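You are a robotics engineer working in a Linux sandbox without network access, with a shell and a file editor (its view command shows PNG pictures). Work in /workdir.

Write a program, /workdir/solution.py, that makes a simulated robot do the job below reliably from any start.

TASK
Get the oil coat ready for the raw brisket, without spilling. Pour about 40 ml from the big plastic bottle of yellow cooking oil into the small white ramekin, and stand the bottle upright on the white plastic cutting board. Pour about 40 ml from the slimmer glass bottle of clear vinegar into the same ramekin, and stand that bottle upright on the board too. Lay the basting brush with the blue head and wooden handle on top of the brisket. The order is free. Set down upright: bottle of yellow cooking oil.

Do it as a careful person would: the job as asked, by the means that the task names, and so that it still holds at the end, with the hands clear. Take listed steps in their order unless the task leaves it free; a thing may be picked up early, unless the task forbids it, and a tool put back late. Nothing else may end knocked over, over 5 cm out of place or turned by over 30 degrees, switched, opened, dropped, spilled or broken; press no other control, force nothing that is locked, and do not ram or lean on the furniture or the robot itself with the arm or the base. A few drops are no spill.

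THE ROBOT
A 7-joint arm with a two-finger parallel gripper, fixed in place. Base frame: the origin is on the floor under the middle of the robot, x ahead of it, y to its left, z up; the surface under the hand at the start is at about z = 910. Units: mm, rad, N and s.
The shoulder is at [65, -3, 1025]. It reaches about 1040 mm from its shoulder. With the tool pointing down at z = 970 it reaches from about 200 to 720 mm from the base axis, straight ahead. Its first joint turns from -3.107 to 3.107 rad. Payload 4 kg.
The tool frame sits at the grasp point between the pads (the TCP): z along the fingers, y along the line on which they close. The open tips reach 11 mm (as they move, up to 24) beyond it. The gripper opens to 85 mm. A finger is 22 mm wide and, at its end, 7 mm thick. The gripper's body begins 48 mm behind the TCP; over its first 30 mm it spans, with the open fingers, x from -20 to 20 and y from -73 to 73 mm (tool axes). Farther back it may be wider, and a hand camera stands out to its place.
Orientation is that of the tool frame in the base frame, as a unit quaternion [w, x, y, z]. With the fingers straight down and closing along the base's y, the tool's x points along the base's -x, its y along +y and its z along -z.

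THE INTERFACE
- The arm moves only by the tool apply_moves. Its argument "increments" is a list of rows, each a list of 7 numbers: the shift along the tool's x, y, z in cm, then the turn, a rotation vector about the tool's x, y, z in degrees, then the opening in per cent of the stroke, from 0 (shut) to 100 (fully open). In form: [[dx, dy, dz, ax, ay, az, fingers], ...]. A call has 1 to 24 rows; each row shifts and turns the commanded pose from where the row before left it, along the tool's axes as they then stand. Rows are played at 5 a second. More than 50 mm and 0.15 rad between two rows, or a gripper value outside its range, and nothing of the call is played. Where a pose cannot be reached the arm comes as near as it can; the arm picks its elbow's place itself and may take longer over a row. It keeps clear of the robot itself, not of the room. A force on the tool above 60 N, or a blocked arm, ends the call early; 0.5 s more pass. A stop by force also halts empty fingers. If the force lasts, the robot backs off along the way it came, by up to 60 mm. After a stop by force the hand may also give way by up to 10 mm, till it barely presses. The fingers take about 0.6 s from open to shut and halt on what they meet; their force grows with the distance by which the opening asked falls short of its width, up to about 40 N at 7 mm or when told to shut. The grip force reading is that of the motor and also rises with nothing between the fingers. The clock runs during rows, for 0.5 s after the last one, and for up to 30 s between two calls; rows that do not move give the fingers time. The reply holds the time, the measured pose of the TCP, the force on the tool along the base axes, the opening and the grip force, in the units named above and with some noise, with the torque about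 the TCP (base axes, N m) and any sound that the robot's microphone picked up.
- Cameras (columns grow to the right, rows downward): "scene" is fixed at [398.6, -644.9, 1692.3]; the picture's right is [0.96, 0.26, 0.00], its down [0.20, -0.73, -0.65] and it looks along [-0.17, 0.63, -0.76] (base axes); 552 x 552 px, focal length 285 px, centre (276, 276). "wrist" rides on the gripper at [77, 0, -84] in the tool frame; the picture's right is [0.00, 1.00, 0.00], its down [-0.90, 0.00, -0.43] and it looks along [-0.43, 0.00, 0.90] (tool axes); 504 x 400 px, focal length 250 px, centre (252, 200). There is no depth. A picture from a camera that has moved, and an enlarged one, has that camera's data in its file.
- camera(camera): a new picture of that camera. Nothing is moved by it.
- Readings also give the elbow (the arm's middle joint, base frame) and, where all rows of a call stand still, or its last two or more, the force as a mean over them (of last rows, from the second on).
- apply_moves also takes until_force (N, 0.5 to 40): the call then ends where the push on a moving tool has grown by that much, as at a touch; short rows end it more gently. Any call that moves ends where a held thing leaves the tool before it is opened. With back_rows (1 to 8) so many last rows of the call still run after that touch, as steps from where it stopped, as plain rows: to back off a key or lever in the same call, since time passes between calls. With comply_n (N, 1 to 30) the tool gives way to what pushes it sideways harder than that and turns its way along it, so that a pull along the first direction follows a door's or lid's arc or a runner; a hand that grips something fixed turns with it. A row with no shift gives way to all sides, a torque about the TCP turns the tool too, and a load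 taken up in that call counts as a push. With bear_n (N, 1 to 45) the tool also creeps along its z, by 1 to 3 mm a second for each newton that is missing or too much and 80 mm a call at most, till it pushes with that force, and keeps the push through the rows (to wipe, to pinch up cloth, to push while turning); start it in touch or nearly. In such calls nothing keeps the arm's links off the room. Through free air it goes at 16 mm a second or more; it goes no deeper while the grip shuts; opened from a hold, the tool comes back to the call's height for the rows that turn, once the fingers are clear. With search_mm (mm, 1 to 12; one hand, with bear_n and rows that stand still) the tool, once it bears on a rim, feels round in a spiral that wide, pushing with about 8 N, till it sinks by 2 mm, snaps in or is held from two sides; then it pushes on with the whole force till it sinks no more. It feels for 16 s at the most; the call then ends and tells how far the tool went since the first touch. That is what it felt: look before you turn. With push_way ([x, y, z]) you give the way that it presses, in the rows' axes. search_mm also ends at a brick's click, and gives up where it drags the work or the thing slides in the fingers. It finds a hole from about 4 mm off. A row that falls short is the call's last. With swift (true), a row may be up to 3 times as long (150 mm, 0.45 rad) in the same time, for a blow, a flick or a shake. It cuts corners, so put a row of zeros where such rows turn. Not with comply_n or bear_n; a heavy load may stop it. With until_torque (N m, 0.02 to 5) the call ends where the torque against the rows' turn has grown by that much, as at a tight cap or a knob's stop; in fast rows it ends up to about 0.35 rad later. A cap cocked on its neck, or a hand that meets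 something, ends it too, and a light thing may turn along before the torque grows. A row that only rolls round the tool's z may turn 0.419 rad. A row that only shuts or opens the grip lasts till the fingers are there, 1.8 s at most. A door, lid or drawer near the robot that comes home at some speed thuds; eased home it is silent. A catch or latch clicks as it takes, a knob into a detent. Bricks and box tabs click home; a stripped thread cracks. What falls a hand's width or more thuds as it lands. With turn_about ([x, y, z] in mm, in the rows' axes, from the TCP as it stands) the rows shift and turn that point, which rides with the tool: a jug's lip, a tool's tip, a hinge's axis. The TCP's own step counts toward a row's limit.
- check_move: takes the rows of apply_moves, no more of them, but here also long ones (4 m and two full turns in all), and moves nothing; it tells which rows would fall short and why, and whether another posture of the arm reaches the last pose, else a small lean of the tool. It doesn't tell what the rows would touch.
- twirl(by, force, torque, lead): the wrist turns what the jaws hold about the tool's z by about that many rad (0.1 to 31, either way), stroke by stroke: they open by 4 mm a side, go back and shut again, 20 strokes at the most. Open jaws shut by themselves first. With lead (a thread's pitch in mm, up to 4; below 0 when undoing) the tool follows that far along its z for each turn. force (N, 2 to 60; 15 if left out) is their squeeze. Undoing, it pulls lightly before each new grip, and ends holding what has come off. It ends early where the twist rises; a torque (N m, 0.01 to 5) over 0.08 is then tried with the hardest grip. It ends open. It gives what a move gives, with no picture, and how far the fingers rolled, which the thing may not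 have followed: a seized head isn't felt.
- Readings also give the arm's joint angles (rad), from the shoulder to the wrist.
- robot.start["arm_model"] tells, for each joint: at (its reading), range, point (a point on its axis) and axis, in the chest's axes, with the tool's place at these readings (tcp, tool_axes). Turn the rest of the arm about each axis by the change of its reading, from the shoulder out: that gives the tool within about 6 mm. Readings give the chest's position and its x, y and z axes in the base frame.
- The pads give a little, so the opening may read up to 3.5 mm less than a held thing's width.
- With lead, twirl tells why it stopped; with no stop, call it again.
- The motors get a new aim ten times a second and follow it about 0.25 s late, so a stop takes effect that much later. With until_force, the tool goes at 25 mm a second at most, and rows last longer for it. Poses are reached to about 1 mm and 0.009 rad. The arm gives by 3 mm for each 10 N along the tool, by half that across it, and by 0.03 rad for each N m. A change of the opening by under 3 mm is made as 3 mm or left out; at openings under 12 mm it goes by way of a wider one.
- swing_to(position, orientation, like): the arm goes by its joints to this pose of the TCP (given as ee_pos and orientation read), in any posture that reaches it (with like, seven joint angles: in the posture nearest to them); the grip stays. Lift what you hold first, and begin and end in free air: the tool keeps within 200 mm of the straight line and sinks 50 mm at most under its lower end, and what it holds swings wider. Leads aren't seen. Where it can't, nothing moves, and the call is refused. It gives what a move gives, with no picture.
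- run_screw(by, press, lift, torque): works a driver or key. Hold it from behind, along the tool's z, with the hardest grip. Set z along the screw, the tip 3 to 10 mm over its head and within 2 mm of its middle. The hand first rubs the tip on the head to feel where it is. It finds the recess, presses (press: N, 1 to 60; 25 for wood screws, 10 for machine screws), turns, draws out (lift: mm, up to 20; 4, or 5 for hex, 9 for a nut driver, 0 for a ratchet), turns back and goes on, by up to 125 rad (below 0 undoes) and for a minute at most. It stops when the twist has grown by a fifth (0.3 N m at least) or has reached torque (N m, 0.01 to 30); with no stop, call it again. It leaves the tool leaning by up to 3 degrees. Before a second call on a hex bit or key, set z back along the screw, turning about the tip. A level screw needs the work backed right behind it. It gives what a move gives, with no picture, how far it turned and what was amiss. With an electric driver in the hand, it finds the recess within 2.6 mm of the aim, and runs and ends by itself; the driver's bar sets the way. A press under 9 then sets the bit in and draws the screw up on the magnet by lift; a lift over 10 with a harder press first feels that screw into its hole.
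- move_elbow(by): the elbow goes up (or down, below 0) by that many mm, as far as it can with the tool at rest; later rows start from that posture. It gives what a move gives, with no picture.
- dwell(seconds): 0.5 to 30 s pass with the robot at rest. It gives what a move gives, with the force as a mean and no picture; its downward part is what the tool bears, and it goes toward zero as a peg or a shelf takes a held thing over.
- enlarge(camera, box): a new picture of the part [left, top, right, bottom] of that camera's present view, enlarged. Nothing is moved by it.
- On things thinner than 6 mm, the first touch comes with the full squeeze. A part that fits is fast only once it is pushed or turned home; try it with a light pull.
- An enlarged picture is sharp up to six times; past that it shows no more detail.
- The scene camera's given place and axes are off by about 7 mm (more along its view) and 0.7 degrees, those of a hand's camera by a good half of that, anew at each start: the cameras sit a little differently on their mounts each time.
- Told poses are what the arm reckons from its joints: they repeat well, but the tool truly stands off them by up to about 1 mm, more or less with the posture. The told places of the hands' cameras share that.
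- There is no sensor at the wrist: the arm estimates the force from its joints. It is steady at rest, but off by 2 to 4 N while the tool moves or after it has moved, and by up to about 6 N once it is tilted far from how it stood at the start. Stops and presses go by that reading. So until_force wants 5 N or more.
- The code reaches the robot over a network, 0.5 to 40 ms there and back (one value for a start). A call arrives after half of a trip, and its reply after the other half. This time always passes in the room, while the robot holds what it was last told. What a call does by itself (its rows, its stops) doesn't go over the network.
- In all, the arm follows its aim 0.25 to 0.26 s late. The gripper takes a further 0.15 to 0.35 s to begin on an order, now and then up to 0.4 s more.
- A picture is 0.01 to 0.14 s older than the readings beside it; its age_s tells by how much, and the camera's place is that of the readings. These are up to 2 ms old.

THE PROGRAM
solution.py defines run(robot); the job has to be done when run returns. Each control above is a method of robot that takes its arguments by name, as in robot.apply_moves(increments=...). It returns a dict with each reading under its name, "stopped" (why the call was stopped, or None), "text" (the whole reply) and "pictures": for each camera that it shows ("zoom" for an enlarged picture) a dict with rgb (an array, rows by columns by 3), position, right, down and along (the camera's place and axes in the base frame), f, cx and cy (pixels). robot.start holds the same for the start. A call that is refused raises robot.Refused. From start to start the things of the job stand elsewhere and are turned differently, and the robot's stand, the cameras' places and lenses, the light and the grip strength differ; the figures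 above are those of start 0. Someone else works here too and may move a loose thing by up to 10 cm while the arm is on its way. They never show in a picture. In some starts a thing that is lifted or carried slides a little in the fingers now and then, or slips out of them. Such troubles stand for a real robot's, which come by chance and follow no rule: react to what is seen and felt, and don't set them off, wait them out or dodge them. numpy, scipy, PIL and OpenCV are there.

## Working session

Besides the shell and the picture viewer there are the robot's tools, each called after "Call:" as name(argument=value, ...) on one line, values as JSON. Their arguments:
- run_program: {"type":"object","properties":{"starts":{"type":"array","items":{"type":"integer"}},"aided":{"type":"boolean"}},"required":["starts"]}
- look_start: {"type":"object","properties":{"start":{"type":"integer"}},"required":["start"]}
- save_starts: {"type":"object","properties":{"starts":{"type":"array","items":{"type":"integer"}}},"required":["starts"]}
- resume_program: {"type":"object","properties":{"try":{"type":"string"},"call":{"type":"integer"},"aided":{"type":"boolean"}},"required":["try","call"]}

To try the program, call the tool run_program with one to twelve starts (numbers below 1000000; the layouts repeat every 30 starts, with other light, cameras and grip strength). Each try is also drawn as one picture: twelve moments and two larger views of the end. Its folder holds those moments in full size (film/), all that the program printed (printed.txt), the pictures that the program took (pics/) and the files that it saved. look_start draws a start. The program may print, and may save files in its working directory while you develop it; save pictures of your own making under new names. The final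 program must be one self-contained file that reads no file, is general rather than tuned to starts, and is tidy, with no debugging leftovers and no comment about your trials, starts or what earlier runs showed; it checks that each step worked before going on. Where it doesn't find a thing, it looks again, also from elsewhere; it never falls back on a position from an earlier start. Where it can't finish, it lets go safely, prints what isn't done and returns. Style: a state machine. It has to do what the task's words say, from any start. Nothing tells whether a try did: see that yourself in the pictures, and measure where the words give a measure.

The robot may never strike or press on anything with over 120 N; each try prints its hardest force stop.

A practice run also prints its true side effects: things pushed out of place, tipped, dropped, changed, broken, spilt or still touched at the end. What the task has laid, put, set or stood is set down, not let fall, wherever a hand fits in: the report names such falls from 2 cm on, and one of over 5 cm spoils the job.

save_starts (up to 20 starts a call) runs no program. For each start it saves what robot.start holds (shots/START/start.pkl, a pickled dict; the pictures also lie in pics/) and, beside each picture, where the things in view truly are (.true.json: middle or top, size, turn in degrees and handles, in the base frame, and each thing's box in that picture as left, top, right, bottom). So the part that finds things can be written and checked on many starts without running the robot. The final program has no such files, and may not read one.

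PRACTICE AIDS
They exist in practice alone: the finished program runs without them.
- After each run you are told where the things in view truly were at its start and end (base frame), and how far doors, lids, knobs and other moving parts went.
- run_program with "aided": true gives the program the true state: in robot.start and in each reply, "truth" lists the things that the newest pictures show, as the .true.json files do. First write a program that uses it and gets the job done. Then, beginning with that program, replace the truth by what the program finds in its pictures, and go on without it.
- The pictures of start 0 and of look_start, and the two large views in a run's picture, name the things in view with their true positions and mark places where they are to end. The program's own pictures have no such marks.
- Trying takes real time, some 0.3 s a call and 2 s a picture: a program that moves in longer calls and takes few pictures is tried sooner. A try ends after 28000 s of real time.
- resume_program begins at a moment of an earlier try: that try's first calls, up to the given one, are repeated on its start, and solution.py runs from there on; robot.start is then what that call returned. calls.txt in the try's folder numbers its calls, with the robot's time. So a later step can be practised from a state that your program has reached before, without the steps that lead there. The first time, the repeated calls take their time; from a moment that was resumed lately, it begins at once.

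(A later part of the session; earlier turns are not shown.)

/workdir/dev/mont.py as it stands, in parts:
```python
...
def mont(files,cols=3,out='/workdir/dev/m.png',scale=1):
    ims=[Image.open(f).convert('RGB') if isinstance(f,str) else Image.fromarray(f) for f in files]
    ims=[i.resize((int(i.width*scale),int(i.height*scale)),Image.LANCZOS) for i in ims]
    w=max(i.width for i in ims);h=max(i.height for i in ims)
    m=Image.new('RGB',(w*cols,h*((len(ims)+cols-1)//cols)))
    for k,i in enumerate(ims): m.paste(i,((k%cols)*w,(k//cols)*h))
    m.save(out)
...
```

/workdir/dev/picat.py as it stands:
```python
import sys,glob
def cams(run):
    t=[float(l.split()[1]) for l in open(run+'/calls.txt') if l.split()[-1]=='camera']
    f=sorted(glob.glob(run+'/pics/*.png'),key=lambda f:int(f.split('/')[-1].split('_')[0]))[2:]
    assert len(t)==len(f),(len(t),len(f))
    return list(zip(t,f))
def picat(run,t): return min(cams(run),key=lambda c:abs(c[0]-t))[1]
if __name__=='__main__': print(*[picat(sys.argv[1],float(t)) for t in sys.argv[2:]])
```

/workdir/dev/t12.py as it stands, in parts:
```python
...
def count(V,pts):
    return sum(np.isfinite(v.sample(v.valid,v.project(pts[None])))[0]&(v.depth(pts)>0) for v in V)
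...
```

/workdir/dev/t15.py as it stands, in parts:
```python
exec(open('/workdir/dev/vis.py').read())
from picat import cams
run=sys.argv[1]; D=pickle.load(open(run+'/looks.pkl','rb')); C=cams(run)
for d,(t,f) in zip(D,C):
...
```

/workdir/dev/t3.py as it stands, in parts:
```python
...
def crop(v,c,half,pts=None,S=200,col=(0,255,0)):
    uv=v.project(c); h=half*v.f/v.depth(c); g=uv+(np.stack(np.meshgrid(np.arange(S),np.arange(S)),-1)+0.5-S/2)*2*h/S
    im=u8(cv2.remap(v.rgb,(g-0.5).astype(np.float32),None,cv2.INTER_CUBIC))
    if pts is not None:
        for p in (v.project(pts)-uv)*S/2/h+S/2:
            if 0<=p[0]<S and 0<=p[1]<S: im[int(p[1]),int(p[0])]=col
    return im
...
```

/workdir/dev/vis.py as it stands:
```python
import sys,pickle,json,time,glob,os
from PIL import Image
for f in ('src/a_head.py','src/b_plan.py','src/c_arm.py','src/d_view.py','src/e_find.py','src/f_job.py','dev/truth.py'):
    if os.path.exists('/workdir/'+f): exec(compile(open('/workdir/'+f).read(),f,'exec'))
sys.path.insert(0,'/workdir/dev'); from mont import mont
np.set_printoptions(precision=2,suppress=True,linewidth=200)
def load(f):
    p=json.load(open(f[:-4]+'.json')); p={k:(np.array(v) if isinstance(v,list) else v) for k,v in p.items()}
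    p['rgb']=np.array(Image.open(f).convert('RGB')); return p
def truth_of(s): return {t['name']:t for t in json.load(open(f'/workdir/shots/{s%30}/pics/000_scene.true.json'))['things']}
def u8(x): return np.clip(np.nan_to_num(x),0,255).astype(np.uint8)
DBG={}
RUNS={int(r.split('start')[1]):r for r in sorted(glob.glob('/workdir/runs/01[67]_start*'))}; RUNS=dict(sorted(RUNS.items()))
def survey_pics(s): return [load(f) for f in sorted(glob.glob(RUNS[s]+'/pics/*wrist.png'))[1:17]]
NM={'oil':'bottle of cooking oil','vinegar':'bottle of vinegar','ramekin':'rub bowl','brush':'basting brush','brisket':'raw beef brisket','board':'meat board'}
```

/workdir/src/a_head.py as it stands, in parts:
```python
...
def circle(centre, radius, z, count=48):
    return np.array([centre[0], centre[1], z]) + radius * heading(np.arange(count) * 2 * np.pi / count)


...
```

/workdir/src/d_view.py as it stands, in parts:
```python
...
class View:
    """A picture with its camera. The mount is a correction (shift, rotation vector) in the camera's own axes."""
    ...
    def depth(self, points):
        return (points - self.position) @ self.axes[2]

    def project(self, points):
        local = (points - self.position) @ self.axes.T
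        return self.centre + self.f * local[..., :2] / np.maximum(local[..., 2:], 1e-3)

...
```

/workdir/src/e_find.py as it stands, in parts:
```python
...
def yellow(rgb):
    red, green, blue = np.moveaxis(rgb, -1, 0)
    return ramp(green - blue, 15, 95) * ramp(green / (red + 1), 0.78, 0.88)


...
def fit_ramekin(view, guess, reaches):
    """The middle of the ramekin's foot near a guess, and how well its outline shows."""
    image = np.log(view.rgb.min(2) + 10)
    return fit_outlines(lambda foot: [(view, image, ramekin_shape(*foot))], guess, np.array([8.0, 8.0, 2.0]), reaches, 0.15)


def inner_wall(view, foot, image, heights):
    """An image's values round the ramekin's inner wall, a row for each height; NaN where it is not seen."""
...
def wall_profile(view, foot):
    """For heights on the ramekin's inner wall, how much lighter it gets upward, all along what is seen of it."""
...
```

```bash
cd /workdir; cat > dev/lg.sh <<'E'
#!/bin/bash
# compact log: drops finder lines, swings and dosing lines without change
grep -v "find_\|   swing" $1/log.txt | sed 's/array(//g;s/np.float64//g' | awk '/^   t /{k=$6; if(k==last|| (k!="None" && last!="None" && (k-last<0.7&&last-k<0.7))){skip++; next}; last=k; print substr($0,1,130); next} {last="x"; print}' | cut -c1-${2:-190}
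E
chmod +x dev/lg.sh; dev/lg.sh runs/024_start3 | head -120;  dev/lg.sh runs/024_start25 | grep -v "^   ring\|fingers" | head -90
```

```text
== survey 0.0 cpu 1
   mount [-1.4 -1.8 -5.8] [0.6 0.3 1.4] 0.85
   errors ('board', [ 0.7, -1. ])) ('ramekin', [-0.4, -1.7])) ('oil', [-3.1, -2.5])) ('vinegar', [ 0., -3.])) ('brush', [0., 0.])) brisket ([ 635.1, -227.1,    2.8]), (953.0)) laid False cpu
== choose 37.1 cpu 14
   pour az [65.  0.] 1 112.0 gap [31.3] legs 2 cpu 0.2
   grip oil 65.0 pour cpu 0.9
== grasp 37.1 cpu 34
   ring [0.  2.7 4.7] vs truth [0.  1.1 1.1]
   ring [-0.7  0.4  0. ] vs truth [0.  1.5 1.1]
   ring [-0.3 -0.4 -0. ] vs truth [0.  1.1 1.1]
   touch [ 576.2  158.9 1121.5] [-1.6  1.4 -1.5]
   fingers 0 gap 82.3 tcp [ 575.7  158.1 1122.7] t 88.0
   hold ring [61.6 -0.   3. ] bias [0.1 0.8 0. ] gap 82.3 mid [-69.4   0.    3. ] true ([-69.8,  -0.7,   2.9]), 0)
== pour 89.4 cpu 35
   pour az [65.  0.] 1 112.0 gap [30.7] legs 2 cpu 0.1
   hold ring [59.  -7.2  3. ] bias [0.1 0.8 0. ] gap 80.8 mid [-71.5   4.4   3. ] true ([-73.7,   4.1,  -1.3]), 60)
   ramekin [ 1.1 -2.4  1.5] 1.0 vs truth [ 0.7 -4.1]
   t 100.8 tilt 88.04 ml None peak 0.05 gap 80.4 ring [59.9 -7.   3. ] ram [-0.7 -1.5  1.4] 1.0
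   t 116.5 tilt 100.02 ml 14.03 peak 0.51 gap 80.4 ring [59.7 -7.3  3. ] ram [-1.1 -3.   1. ] 1.0
   t 117.3 tilt 100.02 ml 19.16 peak 0.78 gap 80.4 ring [59.8 -7.1  3. ] ram [-1.2 -3.2  0.9] 0.97
   t 118.1 tilt 100.02 ml 27.39 peak 0.83 gap 80.4 ring [59.8 -6.8  3. ] ram [-1.2 -3.1  0.9] 0.99
   t 118.9 tilt 100.02 ml 37.54 peak 0.81 gap 80.4 ring [59.9 -6.9  3. ] ram [-1.2 -3.2  1. ] 0.97
   t 122.4 tilt 94.93 ml 42.11 peak 0.48 gap 80.4 ring [59.9 -6.9  3. ] ram [-1.1 -2.7  1.1] 1.0
== stand 125.5 cpu 38
   stand [501. 595. 921.] 65.0 legs 2 cpu 0.2
   hold ring [60.5 -7.4  3. ] bias [0.1 0.8 0. ] gap 80.4 mid [-69.9   4.3   3. ] true ([-72. ,   3. ,  -1.7]), 5)
   touch [ 501.9  594.6 1137.8] [-1.3  1.  -1.1]
   fingers 100 gap 85.3 tcp [ 501.6  594.4 1138.1] t 139.6
   TRUTH bottle of cooking oil [ 503.  593. 1092.] -> [ 494.  589. 1064.] tilt 0 at 144.3
   ring [  0.   -1.8 -12.8] vs truth [ 0.   1.6 -1.1]
== choose 144.3 cpu 38
   pour az [-65.   0.] -1 100.0 gap [27.3] legs 2 cpu 0.1
   grip vinegar -30.0 pour cpu 1.0
== grasp 144.3 cpu 39
   ring [ 0.  -0.7 -0.8] vs truth [0.  1.9 0.7]
   ring [-0.2  0.9 -0. ] vs truth [0.  2.8 0.7]
   ring [ 0.  -0.2 -0. ] vs truth [0.  2.6 0.7]
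   fingers 0 gap 65.5 tcp [ 491.4  260.1 1036.8] t 160.4
   hold ring [90.2  0.2 -2. ] bias [ 0.3  2.6 -0. ] gap 65.5 mid [-10.3   0.   -2. ] true ([-9.9, -0.4, -1.9]), 0)
== pour 161.8 cpu 39
   pour az [-65.   0.] -1 100.0 gap [27.3] legs 2 cpu 0.1
   hold ring [89.8 -1.4 -2. ] bias [ 0.3  2.6 -0. ] gap 65.5 mid [-10.7  -0.1  -2. ] true ([-9.9, -0.2, -1.7]), 51)
   ramekin [-1.9  3.5  3.8] 1.0 vs truth [-0.5  0.9]
   t 172.5 tilt 73.0 ml 39.1 peak 0.35 gap 65.5 ring [89.3 -0.2 -2. ] ram [-3.6  2.8  3.6] 1.0
   t 183.2 tilt 79.12 ml 38.24 peak 0.36 gap 65.5 ring [89.5 -0.4 -2. ] ram [-3.   2.3  2.9] 1.0
   t 192.2 tilt 84.69 ml 35.28 peak 0.61 gap 65.5 ring [89.4 -0.8 -2. ] ram [-3.1  2.3  2.8] 1.0
   t 192.9 tilt 84.59 ml 38.69 peak 0.69 gap 65.5 ring [89.2 -0.5 -2. ] ram [-3.1  2.3  2.8] 1.0
   t 193.8 tilt 85.32 ml 43.42 peak 0.67 gap 65.5 ring [89.4 -0.6 -2. ] ram [-2.9  2.2  2.6] 1.0
   t 194.6 tilt 85.32 ml 49.25 peak 0.7 gap 65.5 ring [89.5 -0.7 -2. ] ram [-2.9  2.2  2.6] 1.0
   t 195.4 tilt 85.34 ml 54.11 peak 0.7 gap 65.5 ring [89.6 -0.8 -2. ] ram [-2.9  2.1  2.6] 1.0
   t 196.2 tilt 85.32 ml 57.74 peak 0.63 gap 65.5 ring [89.4 -0.8 -2. ] ram [-2.9  2.1  2.6] 1.0
   t 197.9 tilt 85.55 ml 61.07 peak 0.15 gap 65.5 ring [89.5 -0.8 -2. ] ram [-2.9  2.1  2.6] 1.0
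   t 198.7 tilt 85.63 ml None peak 0.11 gap 65.5 ring [89.2 -1.  -2. ] ram [-3.   2.2  2.6] 1.0
!! pour Trouble('the level in the ramekin cannot be read') 201.4
== recover 201.4 cpu 44
== stand 201.4 cpu 44
   stand [433.3 362.2 921. ] -20.0 legs 1 cpu 0.2
   hold ring [90.7  0.3 -2. ] bias [ 0.3  2.6 -0. ] gap 65.5 mid [-9.8  0.  -2. ] true ([-9.5, -0.5, -2. ]), 0)
   touch [ 434.1  363.  1047.4] [-0.9  0.8 -8.5]
   fingers 100 gap 85.3 tcp [ 434.1  363.  1047.5] t 213.0
   TRUTH bottle of vinegar [ 432.  364. 1069.] -> [ 432.  365. 1037.] tilt 0 at 217.9
   ring [0.  2.2 0.8] vs truth [0.  3.6 1.4]
== survey 217.9 cpu 44
   mount [-0.8 -0.6 -5.7] [-0.6  1.   1.6] 0.89
   errors ('board', [ 0.6, -0.9])) ('ramekin', [-0.3, -1.6])) ('oil', [1.7, 2.3])) ('vinegar', [ 0.5, -2.5])) ('brush', [ 0., -3.])) brisket ([ 635.3, -227.2,    2.8]), (953.0)) laid False c
== choose 262.3 cpu 57
   pour az [-45.   0.] 1 100.0 gap [27.3] legs 1 cpu 0.1
   grip vinegar -20.0 pour cpu 1.1
== grasp 262.3 cpu 76
   ring [ 0.   1.5 -1.3] vs truth [ 0.   3.7 -0. ]
   ring [-0.2 -0.5 -0. ] vs truth [ 0.   3.2 -0. ]
   ring [-0.4  0.2 -0. ] vs truth [ 0.   3.4 -0. ]
   fingers 0 gap 65.5 tcp [ 432.8  361.  1048.3] t 311.0
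   TRUTH bottle of vinegar [ 432.  365. 1037.] -> [ 432.  362. 1038.] tilt 1 at 311.0
   hold ring [90.2  0.  -2. ] bias [-0.5  4.6  0. ] gap 65.5 mid [-10.3   0.   -2. ] true ([-10. ,  -0.2,  -1. ]), 1)
== pour 312.4 cpu 77
   pour az [-45.   0.] 1 100.0 gap [27.3] legs 1 cpu 0.1
   hold ring [90.8 -1.1 -2. ] bias [-0.5  4.6  0. ] gap 65.5 mid [-9.7 -0.1 -2. ] true ([-10.8,  -0.8,  -1.5]), 53)
   ramekin [-4.9  3.3  3.2] 1.0 vs truth [-5.2  1.7]
   t 322.9 tilt 72.89 ml 77.48 peak 0.72 gap 65.5 ring [90.5 -1.8 -2. ] ram [-1.5  3.4  3. ] 1.0
   t 326.2 tilt 74.61 ml 78.77 peak 0.69 gap 65.5 ring [90.9 -1.8 -2. ] ram [-1.3  3.5  2.8] 1.0
   t 328.6 tilt 75.87 ml 77.38 peak 0.72 gap 65.5 ring [91.1 -1.7 -2. ] ram [-1.6  3.7  3. ] 1.0
   t 329.4 tilt 76.28 ml None peak 0.15 gap 65.5 ring [91.1 -1.7 -2. ] ram [-1.7  3.8  2.9] 1.0
!! pour Trouble('the level in the ramekin cannot be read') 331.9
== recover 331.9 cpu 79
== stand 331.9 cpu 79
   stand [433.4 425.8 921. ] -15.0 legs 2 cpu 0.3
   hold ring [90.   0.4 -2. ] bias [-0.5  4.6  0. ] gap 65.5 mid [-10.5   0.   -2. ] true ([-9.8, -0.9, -0.9]), 1)
   touch [ 433.3  425.5 1047.8] [-2.8  0.5 -8.6]
   fingers 100 gap 85.3 tcp [ 433.3  425.5 1047.8] t 342.7
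   TRUTH bottle of vinegar [ 432.  427. 1067.] -> [ 433.  428. 1037.] tilt 0 at 347.6
   ring [0.  1.2 0.8] vs truth [ 0.   3.5 -0. ]
== survey 347.6 cpu 79
   mount [-1.2 -1.1 -6.6] [-0.5  0.3  0.9] 0.87
   errors ('board', [ 1.6, -0.8])) ('ramekin', [-0.1, -1.9])) ('oil', [2.9, 2.7])) ('vinegar', [ 2. , -0.5])) ('brush', [ 0., -3.])) brisket ([ 635.2, -228.2,    2.8]), (953.0)) laid False c
== choose 391.5 cpu 92
   pour az [70.  0.] 1 100.0 gap [27.3] legs 2 cpu 0.1
   grip vinegar 110.0 pour cpu 1.0
== grasp 391.5 cpu 109
   ring [ 0.  -0.9 -0.5] vs truth [ 0.   0.8 -1.6]
   ring [0.3 0.3 0. ] vs truth [ 0.   1.1 -1.6]
   ring [0.1 0.2 0. ] vs truth [ 0.   1.3 -1.6]
   fingers 0 gap 64.9 tcp [ 433.6  429.4 1047.6] t 438.6
   hold ring [90.5 -0.4 -2. ] bias [0.2 0.9 0. ] gap 64.9 mid [-10.  -0.  -2.] true ([-9.9, -0.7, -1.8]), 0)
== pour 440.0 cpu 110
   pour az [70.  0.] 1 100.0 gap [27.3] legs 2 cpu 0.1
   hold ring [89.9  0.4 -2. ] bias [0.2 0.9 0. ] gap 64.9 mid [-10.6   0.   -2. ] true ([-10.3,  -0.9,  -1.6]), 52)
   ramekin [-0.5 -4.1  2.6] 1.0 vs truth [-0.6 -6. ]
   t 451.2 tilt 72.77 ml 76.38 peak 0.79 gap 64.9 ring [89.8  0.6 -2. ] ram [-2.  -2.6  2.5] 1.0
   t 460.9 tilt 78.58 ml 77.14 peak 0.74 gap 64.9 ring [89.8  0.2 -2. ] ram [-2.4 -3.   2.6] 1.0
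   t 472.4 tilt 85.35 ml 78.18 peak 0.79 gap 64.9 ring [90.   0.2 -2. ] ram [-2.5 -3.6  2.2] 1.0
   t 473.2 tilt 85.98 ml 82.69 peak 0.84 gap 64.9 ring [90.1  0.1 -2. ] ram [-2.4 -3.6  2.1] 1.0
   t 474.1 tilt 85.98 ml 87.68 peak 0.25 gap 64.9 ring [90.3  0.4 -2. ] ram [-2.5 -3.7  2.2] 1.0
   t 475.7 tilt 85.98 ml None peak 0.13 gap 64.9 ring [90.2  0.5 -2. ] ram [-2.4 -3.6  2.1] 1.0
!! pour Trouble('the level in the ramekin cannot be read') 478.5
== recover 478.5 cpu 114
== stand 478.5 cpu 114
   stand [434.4 426.  921. ] 110.0 legs 2 cpu 0.2
   hold ring [90.6 -0.1 -2. ] bias [0.2 0.9 0. ] gap 64.9 mid [-9.9 -0.  -2. ] true ([-10.2,  -0.5,  -1. ]), 0)
   touch [ 433.8  426.5 1047.7] [-1.1  0.7 -2.9]
== survey 0.0 cpu 1
   mount [ 2.2 -2.5  2.7] [ 3.1  3.6 -1. ] 0.84
   errors ('board', [2.9, 1.5])) ('ramekin', [2.3, 0.4])) ('oil', [0.4, 0.5])) ('vinegar', [ 3. , -1.5])) ('brush', [3., 2.])) brisket ([ 639.7, -125.8,    2.8]), (953.0)) laid False cpu 11.
== choose 38.4 cpu 13
   pour az [75.  0.] 1 112.0 gap [31.3] legs 3 cpu 0.4
   grip oil 60.0 pour cpu 1.4
== grasp 38.4 cpu 33
   touch [ 576.4  261.5 1121.1] [ 5.2 -9.9  1.4]
   hold ring [62.7 -0.2  3. ] bias [-0.2  1.4  0. ] gap 82.8 mid [-68.3   0.1   3. ] true ([-67.8,  -0.1,   0.5]), 0)
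== pour 90.4 cpu 33
   pour az [75.  0.] 1 112.0 gap [31.6] legs 2 cpu 0.1
   hold ring [55.3 -3.9  3. ] bias [-0.2  1.4  0. ] gap 79.2 mid [-75.5   2.7   3. ] true ([-74.9,   2.9,   1.4]), 63)
   ramekin [-1.4 -0.2  1. ] 0.99 vs truth [0.9 0.3]
   t 101.8 tilt 88.06 ml None peak 0.06 gap 79.2 ring [56. -4.  3.] ram [-0.2 -1.1  1.2] 1.0
   t 115.4 tilt 98.19 ml 0.0 peak 0.17 gap 79.2 ring [55.9 -4.5  3. ] ram [-0.4 -1.3  0.9] 0.98
   t 116.2 tilt 98.27 ml 13.57 peak 0.7 gap 79.2 ring [56.1 -4.5  3. ] ram [-0.4 -1.3  0.9] 0.98
   t 117.0 tilt 98.27 ml 21.98 peak 0.71 gap 79.2 ring [56.  -4.6  3. ] ram [-0.4 -1.3  0.9] 0.99
   t 117.9 tilt 98.27 ml 27.25 peak 0.74 gap 79.2 ring [56.  -4.7  3. ] ram [-0.4 -1.3  0.9] 1.0
   t 118.7 tilt 98.27 ml 30.11 peak 0.76 gap 79.2 ring [56.  -4.6  3. ] ram [-0.4 -1.3  0.9] 1.0
   t 119.5 tilt 98.27 ml 33.95 peak 0.74 gap 79.2 ring [56.  -4.6  3. ] ram [-0.4 -1.4  0.9] 0.98
   t 120.4 tilt 98.27 ml 41.37 peak 0.74 gap 79.2 ring [56.  -4.5  3. ] ram [-0.4 -1.3  0.9] 0.96
   t 124.0 tilt 93.46 ml 46.78 peak 0.48 gap 79.2 ring [56.  -4.5  3. ] ram [-0.3 -1.1  1. ] 1.0
== stand 126.8 cpu 36
   stand [457.2 697.6 921. ] 70.0 legs 2 cpu 0.3
   hold ring [52.5 -6.2  3. ] bias [-0.2  1.4  0. ] gap 77.2 mid [-78.1   4.6   3. ] true ([-79.6,   2.8,   1. ]), 3)
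   touch [ 457.9  696.9 1155. ] [ 3.  -6.8 -2.3]
   TRUTH bottle of cooking oil [ 459.  697. 1090.] -> [ 450.  699. 1064.] tilt 0 at 143.3
== choose 143.3 cpu 37
   pour az [-40.   0.] 1 100.0 gap [27.3] legs 2 cpu 0.1
   grip vinegar -25.0 pour cpu 1.3
== grasp 143.3 cpu 38
   hold ring [90.7  0.1 -2. ] bias [-0.9  1.   0. ] gap 64.4 mid [-9.8  0.  -2. ] true ([-10.3,   0.1,  -2.8]), 0)
== pour 160.8 cpu 38
   pour az [-40.   0.] 1 100.0 gap [27.3] legs 2 cpu 0.1
   hold ring [90.7  0.3 -2. ] bias [-0.9  1.   0. ] gap 64.4 mid [-9.8  0.  -2. ] true ([-9.8,  0. , -2.7]), 52)
   ramekin [-4.3  1.1  2.9] 0.0 vs truth [-3.2  2.5]
!! pour Trouble('the ramekin is not where it was expected') 172.1
== recover 172.1 cpu 39
== stand 172.1 cpu 39
   stand [435.8 528.1 921. ] -15.0 legs 2 cpu 0.5
   hold ring [91.   0.8 -2. ] bias [-0.9  1.   0. ] gap 64.0 mid [-9.5  0.1 -2. ] true ([-10.3,   0.3,  -2.8]), 0)
   touch [ 435.9  527.7 1066.3] [ 6.4 -4.2 -6.3]
   TRUTH bottle of vinegar [ 433.  529. 1068.] -> [ 433.  528. 1037.] tilt 0 at 187.6
== survey 187.6 cpu 40
   mount [ 2.8 -2.6  1.5] [ 2.9  3.2 -2.1] 0.9
   errors ('board', [4.6, 1.2])) ('ramekin', [2.8, 0. ])) ('oil', [4.9, 6.1])) ('vinegar', [4.5, 2. ])) ('brush', [ 3., -1.])) brisket ([ 640.1, -127. ,    2.8]), (954.0)) laid False cpu 10.
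== choose 230.5 cpu 51
   pour az [80.  0.] 1 100.0 gap [27.3] legs 2 cpu 0.1
   grip vinegar 125.0 pour cpu 1.4
== grasp 230.5 cpu 70
   hold ring [90.6  0.1 -2. ] bias [0.4 3.1 0. ] gap 65.2 mid [-9.9  0.  -2. ] true ([-9.5,  0.4, -1.9]), 0)
== pour 280.6 cpu 70
   pour az [80.  0.] 1 100.0 gap [27.3] legs 2 cpu 0.1
   hold ring [88.3 -1.7 -2. ] bias [0.4 3.1 0. ] gap 65.2 mid [-12.2  -0.1  -2. ] true ([-11. ,   0.2,  -2.2]), 52)
   ramekin [-1.4 -0.8  1.1] 1.0 vs truth [ 1.4 -0.7]
   t 293.2 tilt 73.1 ml 45.52 peak 0.46 gap 65.2 ring [88.9 -1.7 -2. ] ram [-1.1 -1.   0.9] 1.0
   t 294.9 tilt 73.52 ml 46.34 peak 0.46 gap 65.2 ring [89.2 -1.4 -2. ] ram [-0.8 -1.2  1. ] 1.0
   t 295.8 tilt 73.73 ml 44.81 peak 0.46 gap 65.2 ring [89.  -1.6 -2. ] ram [-0.9 -1.   0.8] 1.0
   t 299.2 tilt 76.21 ml 45.7 peak 0.46 gap 65.2 ring [88.7 -1.7 -2. ] ram [-0.9 -1.1  0.9] 1.0
!! pour Trouble('the ramekin is not where it was expected') 308.6
== recover 308.6 cpu 73
== stand 308.6 cpu 73
   stand [437.3 527.9 921. ] 125.0 legs 2 cpu 0.3
   hold ring [88.6 -1.  -2. ] bias [0.4 3.1 0. ] gap 65.2 mid [-11.9  -0.1  -2. ] true ([-11.6,   0.5,  -1.8]), 0)
   touch [ 436.6  528.3 1049.5] [ 1.6 -5.4  2.4]
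   TRUTH bottle of vinegar [ 438.  528. 1068.] -> [ 437.  527. 1037.] tilt 0 at 328.0
== survey 328.0 cpu 73
   mount [ 2.8 -3.2  1.8] [ 3.7  3.4 -2.1] 0.88
   errors ('board', [4.2, 1.1])) ('ramekin', [2.5, 0.1])) ('oil', [4.9, 5.6])) ('vinegar', [3. , 0.5])) ('brush', [ 3., -1.])) brisket ([ 639.3, -126.9,    2.8]), (953.0)) laid False cpu 13.
== choose 372.1 cpu 87
   pour az [80.  0.] 1 100.0 gap [27.3] legs 2 cpu 0.1
   grip vinegar 125.0 pour cpu 1.2
== grasp 372.1 cpu 106
   hold ring [90.7  0.  -2. ] bias [0.5 3.4 0. ] gap 65.2 mid [-9.8  0.  -2. ] true ([-10. ,  -0.6,  -2. ]), 1)
== pour 423.9 cpu 106
   pour az [80.  0.] 1 100.0 gap [27.3] legs 2 cpu 0.1
   hold ring [90.3 -0.3 -2. ] bias [0.5 3.4 0. ] gap 65.2 mid [-10.2  -0.   -2. ] true ([-9.5,  0.4, -2.1]), 53)
   ramekin [-0.7 -0.4  1. ] 1.0 vs truth [ 1.8 -0.3]
   t 436.8 tilt 72.77 ml None peak 0.13 gap 65.2 ring [90.6 -0.4 -2. ] ram [-0.9 -1.   1.1] 1.0
!! pour Trouble('the level in the ramekin cannot be read') 439.2
== recover 439.2 cpu 108
== stand 439.2 cpu 108
   stand [436.9 527.8 921. ] 125.0 legs 2 cpu 0.2
   hold ring [90.2 -0.2 -2. ] bias [0.5 3.4 0. ] gap 65.2 mid [-10.3  -0.   -2. ] true ([-9.9, -0. , -2.4]), 1)
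   touch [ 437.   527.5 1048.9] [-0.4 -4.6  1.6]
   TRUTH bottle of vinegar [ 438.  526. 1067.] -> [ 438.  525. 1037.] tilt 0 at 456.4
== survey 456.4 cpu 108
   mount [ 3.1 -1.8  0.5] [ 1.2  4.2 -1.2] 0.84
   errors ('board', [4.3, 3.4])) ('ramekin', [3.2, 0.8])) ('oil', [4.2, 8.2])) ('vinegar', [4.5, 2.5])) ('brush', [3., 2.])) brisket ([ 641.5, -126.3,    2.8]), (953.0)) laid False cpu 12.1
== choose 499.6 cpu 121
```

```bash
cd /workdir && cat > dev/crop.py <<'E'
exec(open('/workdir/dev/vis.py').read())
from picat import cams
# usage: crop.py run t t t run t ...   : ramekin crops with the fitted rim and the unrolled wall
ims=[]
for a in sys.argv[1:]:
    if not a[0].isdigit(): run=a; D=pickle.load(open(run+'/looks.pkl','rb')); C=cams(run); continue
    i=int(np.argmin([abs(t-float(a)) for t,f in C])); d=D[i]; v=View(load(C[i][1]),d['mount'],d['balance'])
    foot,ag=fit_ramekin(v,d['ramekin'],(14,7,3,2)); im=cv2.resize(u8(v.rgb),None,fx=2,fy=2,interpolation=cv2.INTER_CUBIC)
    for p in circle(foot,44.5,foot[2]+43,90):
        if v.depth(p)>15: cv2.circle(im,tuple(np.int32(2*v.project(p)).tolist()),1,(255,0,0),-1)
    im=np.ascontiguousarray(im[:440,-360:] if d['axes'][2,1]<0 else im[:440,:360])
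    h,pr=wall_profile(v,foot); cv2.putText(im,'%s %.2f pk%.2f z%.1f'%(a,ag,pr.max(),h[pr.argmax()]),(5,430),0,0.6,(0,255,255),2)
    ims.append(im)
mont(ims,min(len(ims),4 if len(ims)<=8 else 5),scale=1 if len(ims)<=8 else .85)
E
python3 dev/crop.py runs/024_start3 183.2 192.2 196.2 197.0 197.9 198.7 328.6 329.4 474.1 475.7 runs/024_start25 169.8 299.2 305.8 306.2 436.8
```

```text
(no output)
```

View /workdir/dev/m.png

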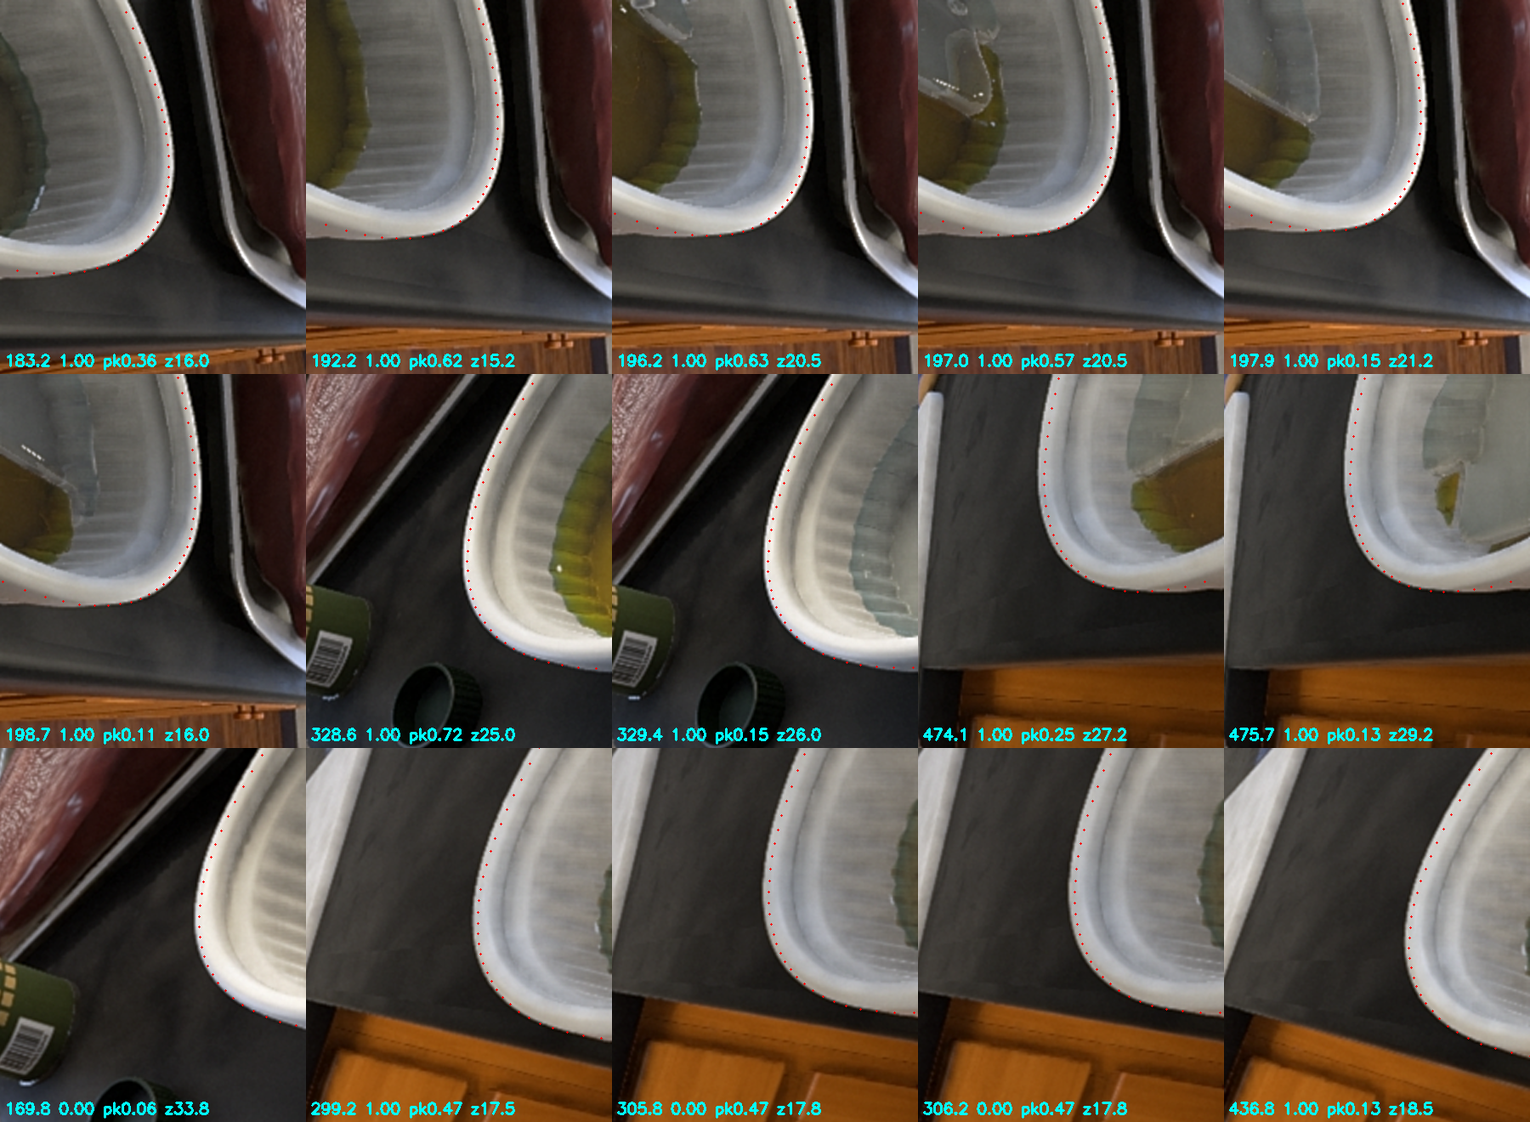

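```bash
cd /workdir && cat > dev/t16.py <<'E'
exec(open('/workdir/dev/vis.py').read())
from picat import cams
print(sorted({round(json.load(open(f))['f']) for f in glob.glob('shots/*/pics/000_wrist.json')}))
def prof(v,foot,img):
    heights=np.arange(1.0,36.0,0.25); tone=inner_wall(v,foot,img,heights)
    rise=np.ma.masked_invalid(tone[8:]-tone[:-8]); p=np.where(rise.count(1)>=12,np.ma.median(rise,axis=1).filled(0),0)
    p=ndimage.gaussian_filter1d(p,1.5); h=heights[4:-4]
    pk=[i for i in range(1,len(p)-1) if p[i]>=p[i-1] and p[i]>p[i+1] and p[i]>0.04]
    return ' '.join('%.1f:%.2f'%(h[i],p[i]) for i in sorted(pk,key=lambda i:-p[i])[:3])
for run,spans in (('runs/024_start3',[(112,123),(191,199),(328,330),(472,476)]),('runs/024_start25',[(111,125)])):
    D=pickle.load(open(run+'/looks.pkl','rb')); C=cams(run)
    for d,(t,f) in zip(D,C):
        if any(a<t<b for a,b in spans):
            v=View(load(f),d['mount'],d['balance']); foot,ag=fit_ramekin(v,d['ramekin'],(5,2)); L=np.log(v.rgb+5)
            print(t,'%.2f'%np.degrees(np.arccos(d['axes'][2,0])),np.sum(inner_wall(v,foot,yellow(v.rgb),np.arange(1.,44))>0.35),'| B',prof(v,foot,L[...,2]).ljust(30),'| R',prof(v,foot,L[...,0]).ljust(30),'| R+B',prof(v,foot,L[...,0]+L[...,2]))
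E
python3 dev/t16.py
```

```text
[250]
112.4 97.12 0 | B 10.5:0.07 32.2:0.05            | R 10.8:0.06 32.2:0.05            | R+B 10.8:0.13 32.2:0.10 22.5:0.05
113.2 97.81 0 | B 10.8:0.06 33.2:0.06            | R 10.8:0.06 33.5:0.05            | R+B 10.8:0.12 33.2:0.10 18.2:0.06
114.0 98.24 0 | B 10.8:0.07 32.5:0.05            | R 10.8:0.06 32.5:0.05            | R+B 10.8:0.13 32.5:0.10 21.2:0.07
114.8 98.98 0 | B 33.0:0.06 11.8:0.05            | R 32.8:0.05 11.8:0.05            | R+B 32.8:0.11 11.8:0.10 25.2:0.06
115.6 99.68 36 | B 11.5:0.06 33.0:0.06            | R 11.5:0.06 32.8:0.05 34.2:0.04  | R+B 11.5:0.11 32.8:0.10 29.2:0.06
116.5 100.02 609 | B 10.2:0.51 33.2:0.05            | R 11.2:0.08 32.5:0.04            | R+B 10.5:0.54 32.8:0.09 19.5:0.06
117.3 100.02 708 | B 11.5:0.78                      | R 12.0:0.18                      | R+B 11.5:0.93 18.0:0.06 26.0:0.04
118.1 100.02 626 | B 13.5:0.83 32.5:0.05            | R 13.8:0.21 34.0:0.05            | R+B 13.5:1.03 34.2:0.10 18.5:0.05
118.9 100.02 418 | B 15.8:0.81 33.0:0.05            | R 16.2:0.21 13.5:0.09 33.0:0.04  | R+B 16.0:1.01 33.0:0.10 26.2:0.05
122.5 94.93 0 | B 16.8:0.48 13.5:0.13 33.0:0.05  | R 16.8:0.44 33.2:0.04            | R+B 16.8:0.92 13.2:0.14 33.0:0.10
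191.4 84.04 0 | B 16.0:0.37 12.5:0.19 30.2:0.04  | R 16.0:0.39 11.2:0.13            | R+B 16.0:0.77 11.5:0.30 30.2:0.08
192.2 84.69 0 | B 15.2:0.61 11.2:0.07 30.2:0.05  | R 11.0:0.19 15.2:0.18 30.0:0.04  | R+B 15.2:0.80 11.2:0.24 30.2:0.09
193.0 84.59 0 | B 16.0:0.69 11.8:0.07 31.0:0.04  | R 16.2:0.33 12.0:0.14            | R+B 16.0:1.01 11.8:0.20 31.2:0.08
193.8 85.32 0 | B 17.2:0.67 8.5:0.05 9.2:0.05    | R 17.5:0.32 12.8:0.14 30.0:0.05  | R+B 17.2:0.99 12.8:0.14 30.0:0.09
194.6 85.32 0 | B 18.5:0.70 30.0:0.04            | R 18.8:0.30 14.0:0.16            | R+B 18.5:0.99 14.5:0.23 30.0:0.09
195.4 85.34 0 | B 19.5:0.70 6.5:0.13 30.2:0.05   | R 20.0:0.31 14.2:0.13            | R+B 19.8:1.00 15.8:0.20 6.5:0.12
196.3 85.32 0 | B 20.5:0.63 13.2:0.07 30.2:0.05  | R 20.8:0.26 13.8:0.15 30.2:0.04  | R+B 20.5:0.88 13.5:0.21 30.2:0.09
197.1 85.34 0 | B 20.5:0.57 15.0:0.05 29.8:0.05  | R 20.8:0.20 12.5:0.09 15.0:0.08  | R+B 20.5:0.76 15.0:0.12 12.2:0.11
197.9 85.55 0 | B 21.2:0.15 15.0:0.11 27.5:0.04  | R 15.0:0.11 21.8:0.11            | R+B 21.2:0.29 15.0:0.22 27.5:0.07
198.7 85.63 0 | B 16.0:0.11 30.8:0.04            | R 14.8:0.11 23.0:0.05 25.5:0.04  | R+B 14.8:0.21 15.8:0.21 30.8:0.08
328.6 75.87 289 | B 25.0:0.72 33.8:0.06            | R 25.5:0.34 17.0:0.10 33.8:0.06  | R+B 25.2:1.03 16.8:0.15 33.8:0.12
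329.5 76.28 0 | B 26.0:0.15 16.8:0.08 34.2:0.06  | R 26.0:0.24 16.8:0.07 34.5:0.05  | R+B 26.0:0.39 16.8:0.15 34.2:0.11
472.5 85.35 102 | B 25.2:0.79 32.5:0.05            | R 25.8:0.37                      | R+B 25.5:1.13 32.0:0.09
473.2 85.98 68 | B 26.2:0.84 32.2:0.06 34.5:0.05  | R 26.8:0.40 32.2:0.05            | R+B 26.5:1.21 21.8:0.15 32.2:0.10
474.1 85.98 36 | B 27.2:0.25 32.2:0.06 24.5:0.05  | R 27.8:0.25 20.2:0.06 32.5:0.05  | R+B 27.5:0.50 32.2:0.11 20.0:0.08
474.9 85.98 33 | B 27.2:0.25 32.2:0.05            | R 27.8:0.21 32.2:0.05            | R+B 27.2:0.48 32.5:0.10 18.2:0.06
475.7 85.98 15 | B 29.2:0.13 32.5:0.07            | R 29.2:0.11 32.5:0.06            | R+B 29.2:0.24 32.2:0.13 18.5:0.04
111.2 95.05 0 | B 10.0:0.07 31.2:0.05 32.8:0.05  | R 10.0:0.06 31.2:0.04 32.8:0.04  | R+B 10.0:0.14 31.2:0.10 32.5:0.09
112.1 95.83 0 | B 9.8:0.08 32.8:0.06 18.0:0.04   | R 9.8:0.07 32.5:0.05             | R+B 9.8:0.15 32.5:0.10 18.2:0.07
112.9 96.37 0 | B 9.8:0.07 30.0:0.04             | R 9.8:0.06                       | R+B 9.8:0.13 31.2:0.08 30.2:0.08
113.7 97.06 0 | B 9.8:0.07 31.8:0.05             | R 10.0:0.06 31.5:0.04            | R+B 9.8:0.14 31.5:0.09 16.0:0.05
114.6 97.75 44 | B 9.8:0.08 32.0:0.05             | R 10.0:0.07 31.8:0.05            | R+B 9.8:0.14 31.8:0.10 16.2:0.06
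115.4 98.19 122 | B 9.8:0.08 32.2:0.06             | R 9.8:0.07 32.0:0.05             | R+B 9.8:0.15 32.2:0.11 20.8:0.06
116.2 98.27 401 | B 10.2:0.70 2.2:0.08 32.2:0.06   | R 10.5:0.13 32.2:0.05            | R+B 10.2:0.82 32.2:0.11 20.5:0.06
117.1 98.27 233 | B 12.2:0.71 32.5:0.06            | R 12.5:0.19 31.5:0.05            | R+B 12.2:0.89 31.5:0.10 21.0:0.06
117.9 98.27 166 | B 13.5:0.74 5.5:0.08 3.8:0.06    | R 13.5:0.20 31.8:0.05            | R+B 13.5:0.94 31.8:0.11 5.5:0.06
118.8 98.27 104 | B 14.0:0.76 2.8:0.06 32.0:0.06   | R 14.2:0.20 32.0:0.05            | R+B 14.0:0.96 32.0:0.11 20.8:0.06
119.6 98.27 112 | B 15.0:0.74 6.0:0.06 32.2:0.06   | R 15.2:0.20 32.0:0.05            | R+B 15.0:0.94 32.2:0.11 20.8:0.06
120.4 98.27 18 | B 16.5:0.74 13.2:0.19 32.2:0.06  | R 17.2:0.30 31.8:0.05            | R+B 16.8:1.02 13.2:0.23 31.8:0.11
124.0 93.46 0 | B 18.0:0.48 13.5:0.15 33.2:0.06  | R 18.0:0.42 32.8:0.05            | R+B 18.0:0.89 13.5:0.19 33.2:0.10
```

```bash
cd /workdir; ls; wc -l src/*; cat dev/build.sh; cat src/a_head.py
```

```text
__pycache__
dev
pics
runs
shots
solution.py
src
start0
  107 src/a_head.py
  380 src/b_plan.py
  100 src/c_arm.py
  107 src/d_view.py
  365 src/e_find.py
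  439 src/f_job.py
 1498 total
#!/bin/bash
cd /workdir; python3 - "$@" <<'P'
import sys
parts=[open(f'src/{n}.py').read().strip('\n') for n in ('a_head','b_plan','c_arm','d_view','e_find','f_job')]
s='\n\n\n'.join(parts)+'\n'
for extra in sys.argv[1:]: s+=open(f'dev/{extra}.py').read()
open('solution.py','w').write(s)
P
python3 -m py_compile solution.py && wc -l solution.py
"""Pours oil and vinegar into the ramekin, stands both bottles on the board and lays the brush on the brisket.

All lengths are mm in the base frame, and all angles are rad unless a name says otherwise.
"""
from collections import Counter
from contextlib import suppress
from dataclasses import dataclass
from enum import Enum, auto
from itertools import product

import cv2
import numpy as np
from scipy import ndimage, optimize
from scipy.sparse import csgraph
from scipy.spatial.transform import Rotation

COUNTER = 910.0
UP = np.array([0.0, 0.0, 1.0])
STROKE = 85.0
TIP_REACH = 23.0            # of nearly shut fingers beyond the TCP

BOARD_SIZE, BOARD_THICKNESS = np.array([380.0, 260.0]), 11.0
RAMEKIN_RADIUS, RAMEKIN_HEIGHT = 44.5, 46.0
BRUSH_LENGTH = 206.0
RAMEKIN_FLOOR, RAMEKIN_BORE, ML_PER_MM = 7.0, 37.5, 4.3
DOSE_ML = 40.0


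@dataclass(frozen=True)
class Bottle:
    """The shape of a bottle, and how it is held and tipped. Heights count from its foot, tilts are degrees."""
    name: str
    height: float
    tiers: tuple            # (radius, top) of the stacked cylinders that enclose it
    ring_height: float      # the coloured ring on its neck
    ring_size: tuple        # its radius and width
    grip_height: float
    grip_width: float
    grip_short: float       # the TCP stops this far short of its axis
    come_down: float        # the open fingers pass this much above the grip
    sag: float              # how far it may hang back in the fingers when tipped
    ready_tilt: float       # safe anywhere
    dry_tilt: float         # from here on it may pour
    usual_tilt: float
    last_tilt: float
    tilt_steps: tuple       # till it runs, and while it runs
    pitches: tuple          # (downward pitch of the pouring hand, its cost)


OIL = Bottle(name="oil", height=286.0, tiers=((54, 205), (43, 235), (30, 260), (18, 286)), ring_height=274.0,
             ring_size=(16.5, 4.5), grip_height=210.0, grip_width=82.0, grip_short=3.0, come_down=36.0,
             sag=6.0, ready_tilt=65.0, dry_tilt=88.0, usual_tilt=98.0, last_tilt=116.0, tilt_steps=(0.65, 0.3),
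             pitches=((0, 0.0), (15, 1.5), (30, 4.0)))
VINEGAR = Bottle(name="vinegar", height=233.0, tiers=((33, 155), (25, 180), (16, 233)), ring_height=217.0,
                 ring_size=(15.5, 7.0), grip_height=126.0, grip_width=65.0, grip_short=-2.0, come_down=0.0,
                 sag=1.0, ready_tilt=52.0, dry_tilt=73.0, usual_tilt=84.0, last_tilt=102.0, tilt_steps=(0.5, 0.25),
                 pitches=((0, 0.0), (15, 0.2), (30, 1.0), (45, 2.5)))


class Trouble(Exception):
    """A step did not work out."""


# ---------------------------------------------------------------- geometry

def unit(v):
    return np.asarray(v, float) / np.linalg.norm(v)


def wrap(angle, period=2 * np.pi):
    return (angle + period / 2) % period - period / 2


def heading(azimuth):
    return np.stack([np.cos(azimuth), np.sin(azimuth), np.zeros_like(azimuth, dtype=float)], -1)


def turn(axis, angle):
    """Rotation matrices about one coordinate axis (0, 1 or 2)."""
    angle = np.asarray(angle, float)
    i, j = (axis + 1) % 3, (axis + 2) % 3
    out = np.zeros(angle.shape + (3, 3))
    out[..., axis, axis] = 1
    out[..., i, i] = out[..., j, j] = np.cos(angle)
    out[..., j, i], out[..., i, j] = np.sin(angle), -np.sin(angle)
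    return out


def hand_axes(azimuth, pitch=0.0, roll=0.0):
    """The tool pointing along an azimuth with its camera on top, pitched down, then rolled about the fingers."""
    level = np.array([[0.0, 0.0, 1.0], [0.0, -1.0, 0.0], [1.0, 0.0, 0.0]])
    return turn(2, azimuth) @ turn(1, pitch) @ level @ turn(2, roll)


def circle(centre, radius, z, count=48):
    return np.array([centre[0], centre[1], z]) + radius * heading(np.arange(count) * 2 * np.pi / count)


def segment_distance(points, a, b):
    along = b - a
    share = np.clip(((points - a) * along).sum(-1) / (along * along).sum(-1), 0, 1)
    return np.linalg.norm(points - a - share[..., None] * along, axis=-1)


def on_board(board, places, margin=0.0):
    local = (places - board[:2]) @ turn(2, board[2])[:2, :2]
    return np.all(np.abs(local) < BOARD_SIZE / 2 - margin, axis=-1)
```

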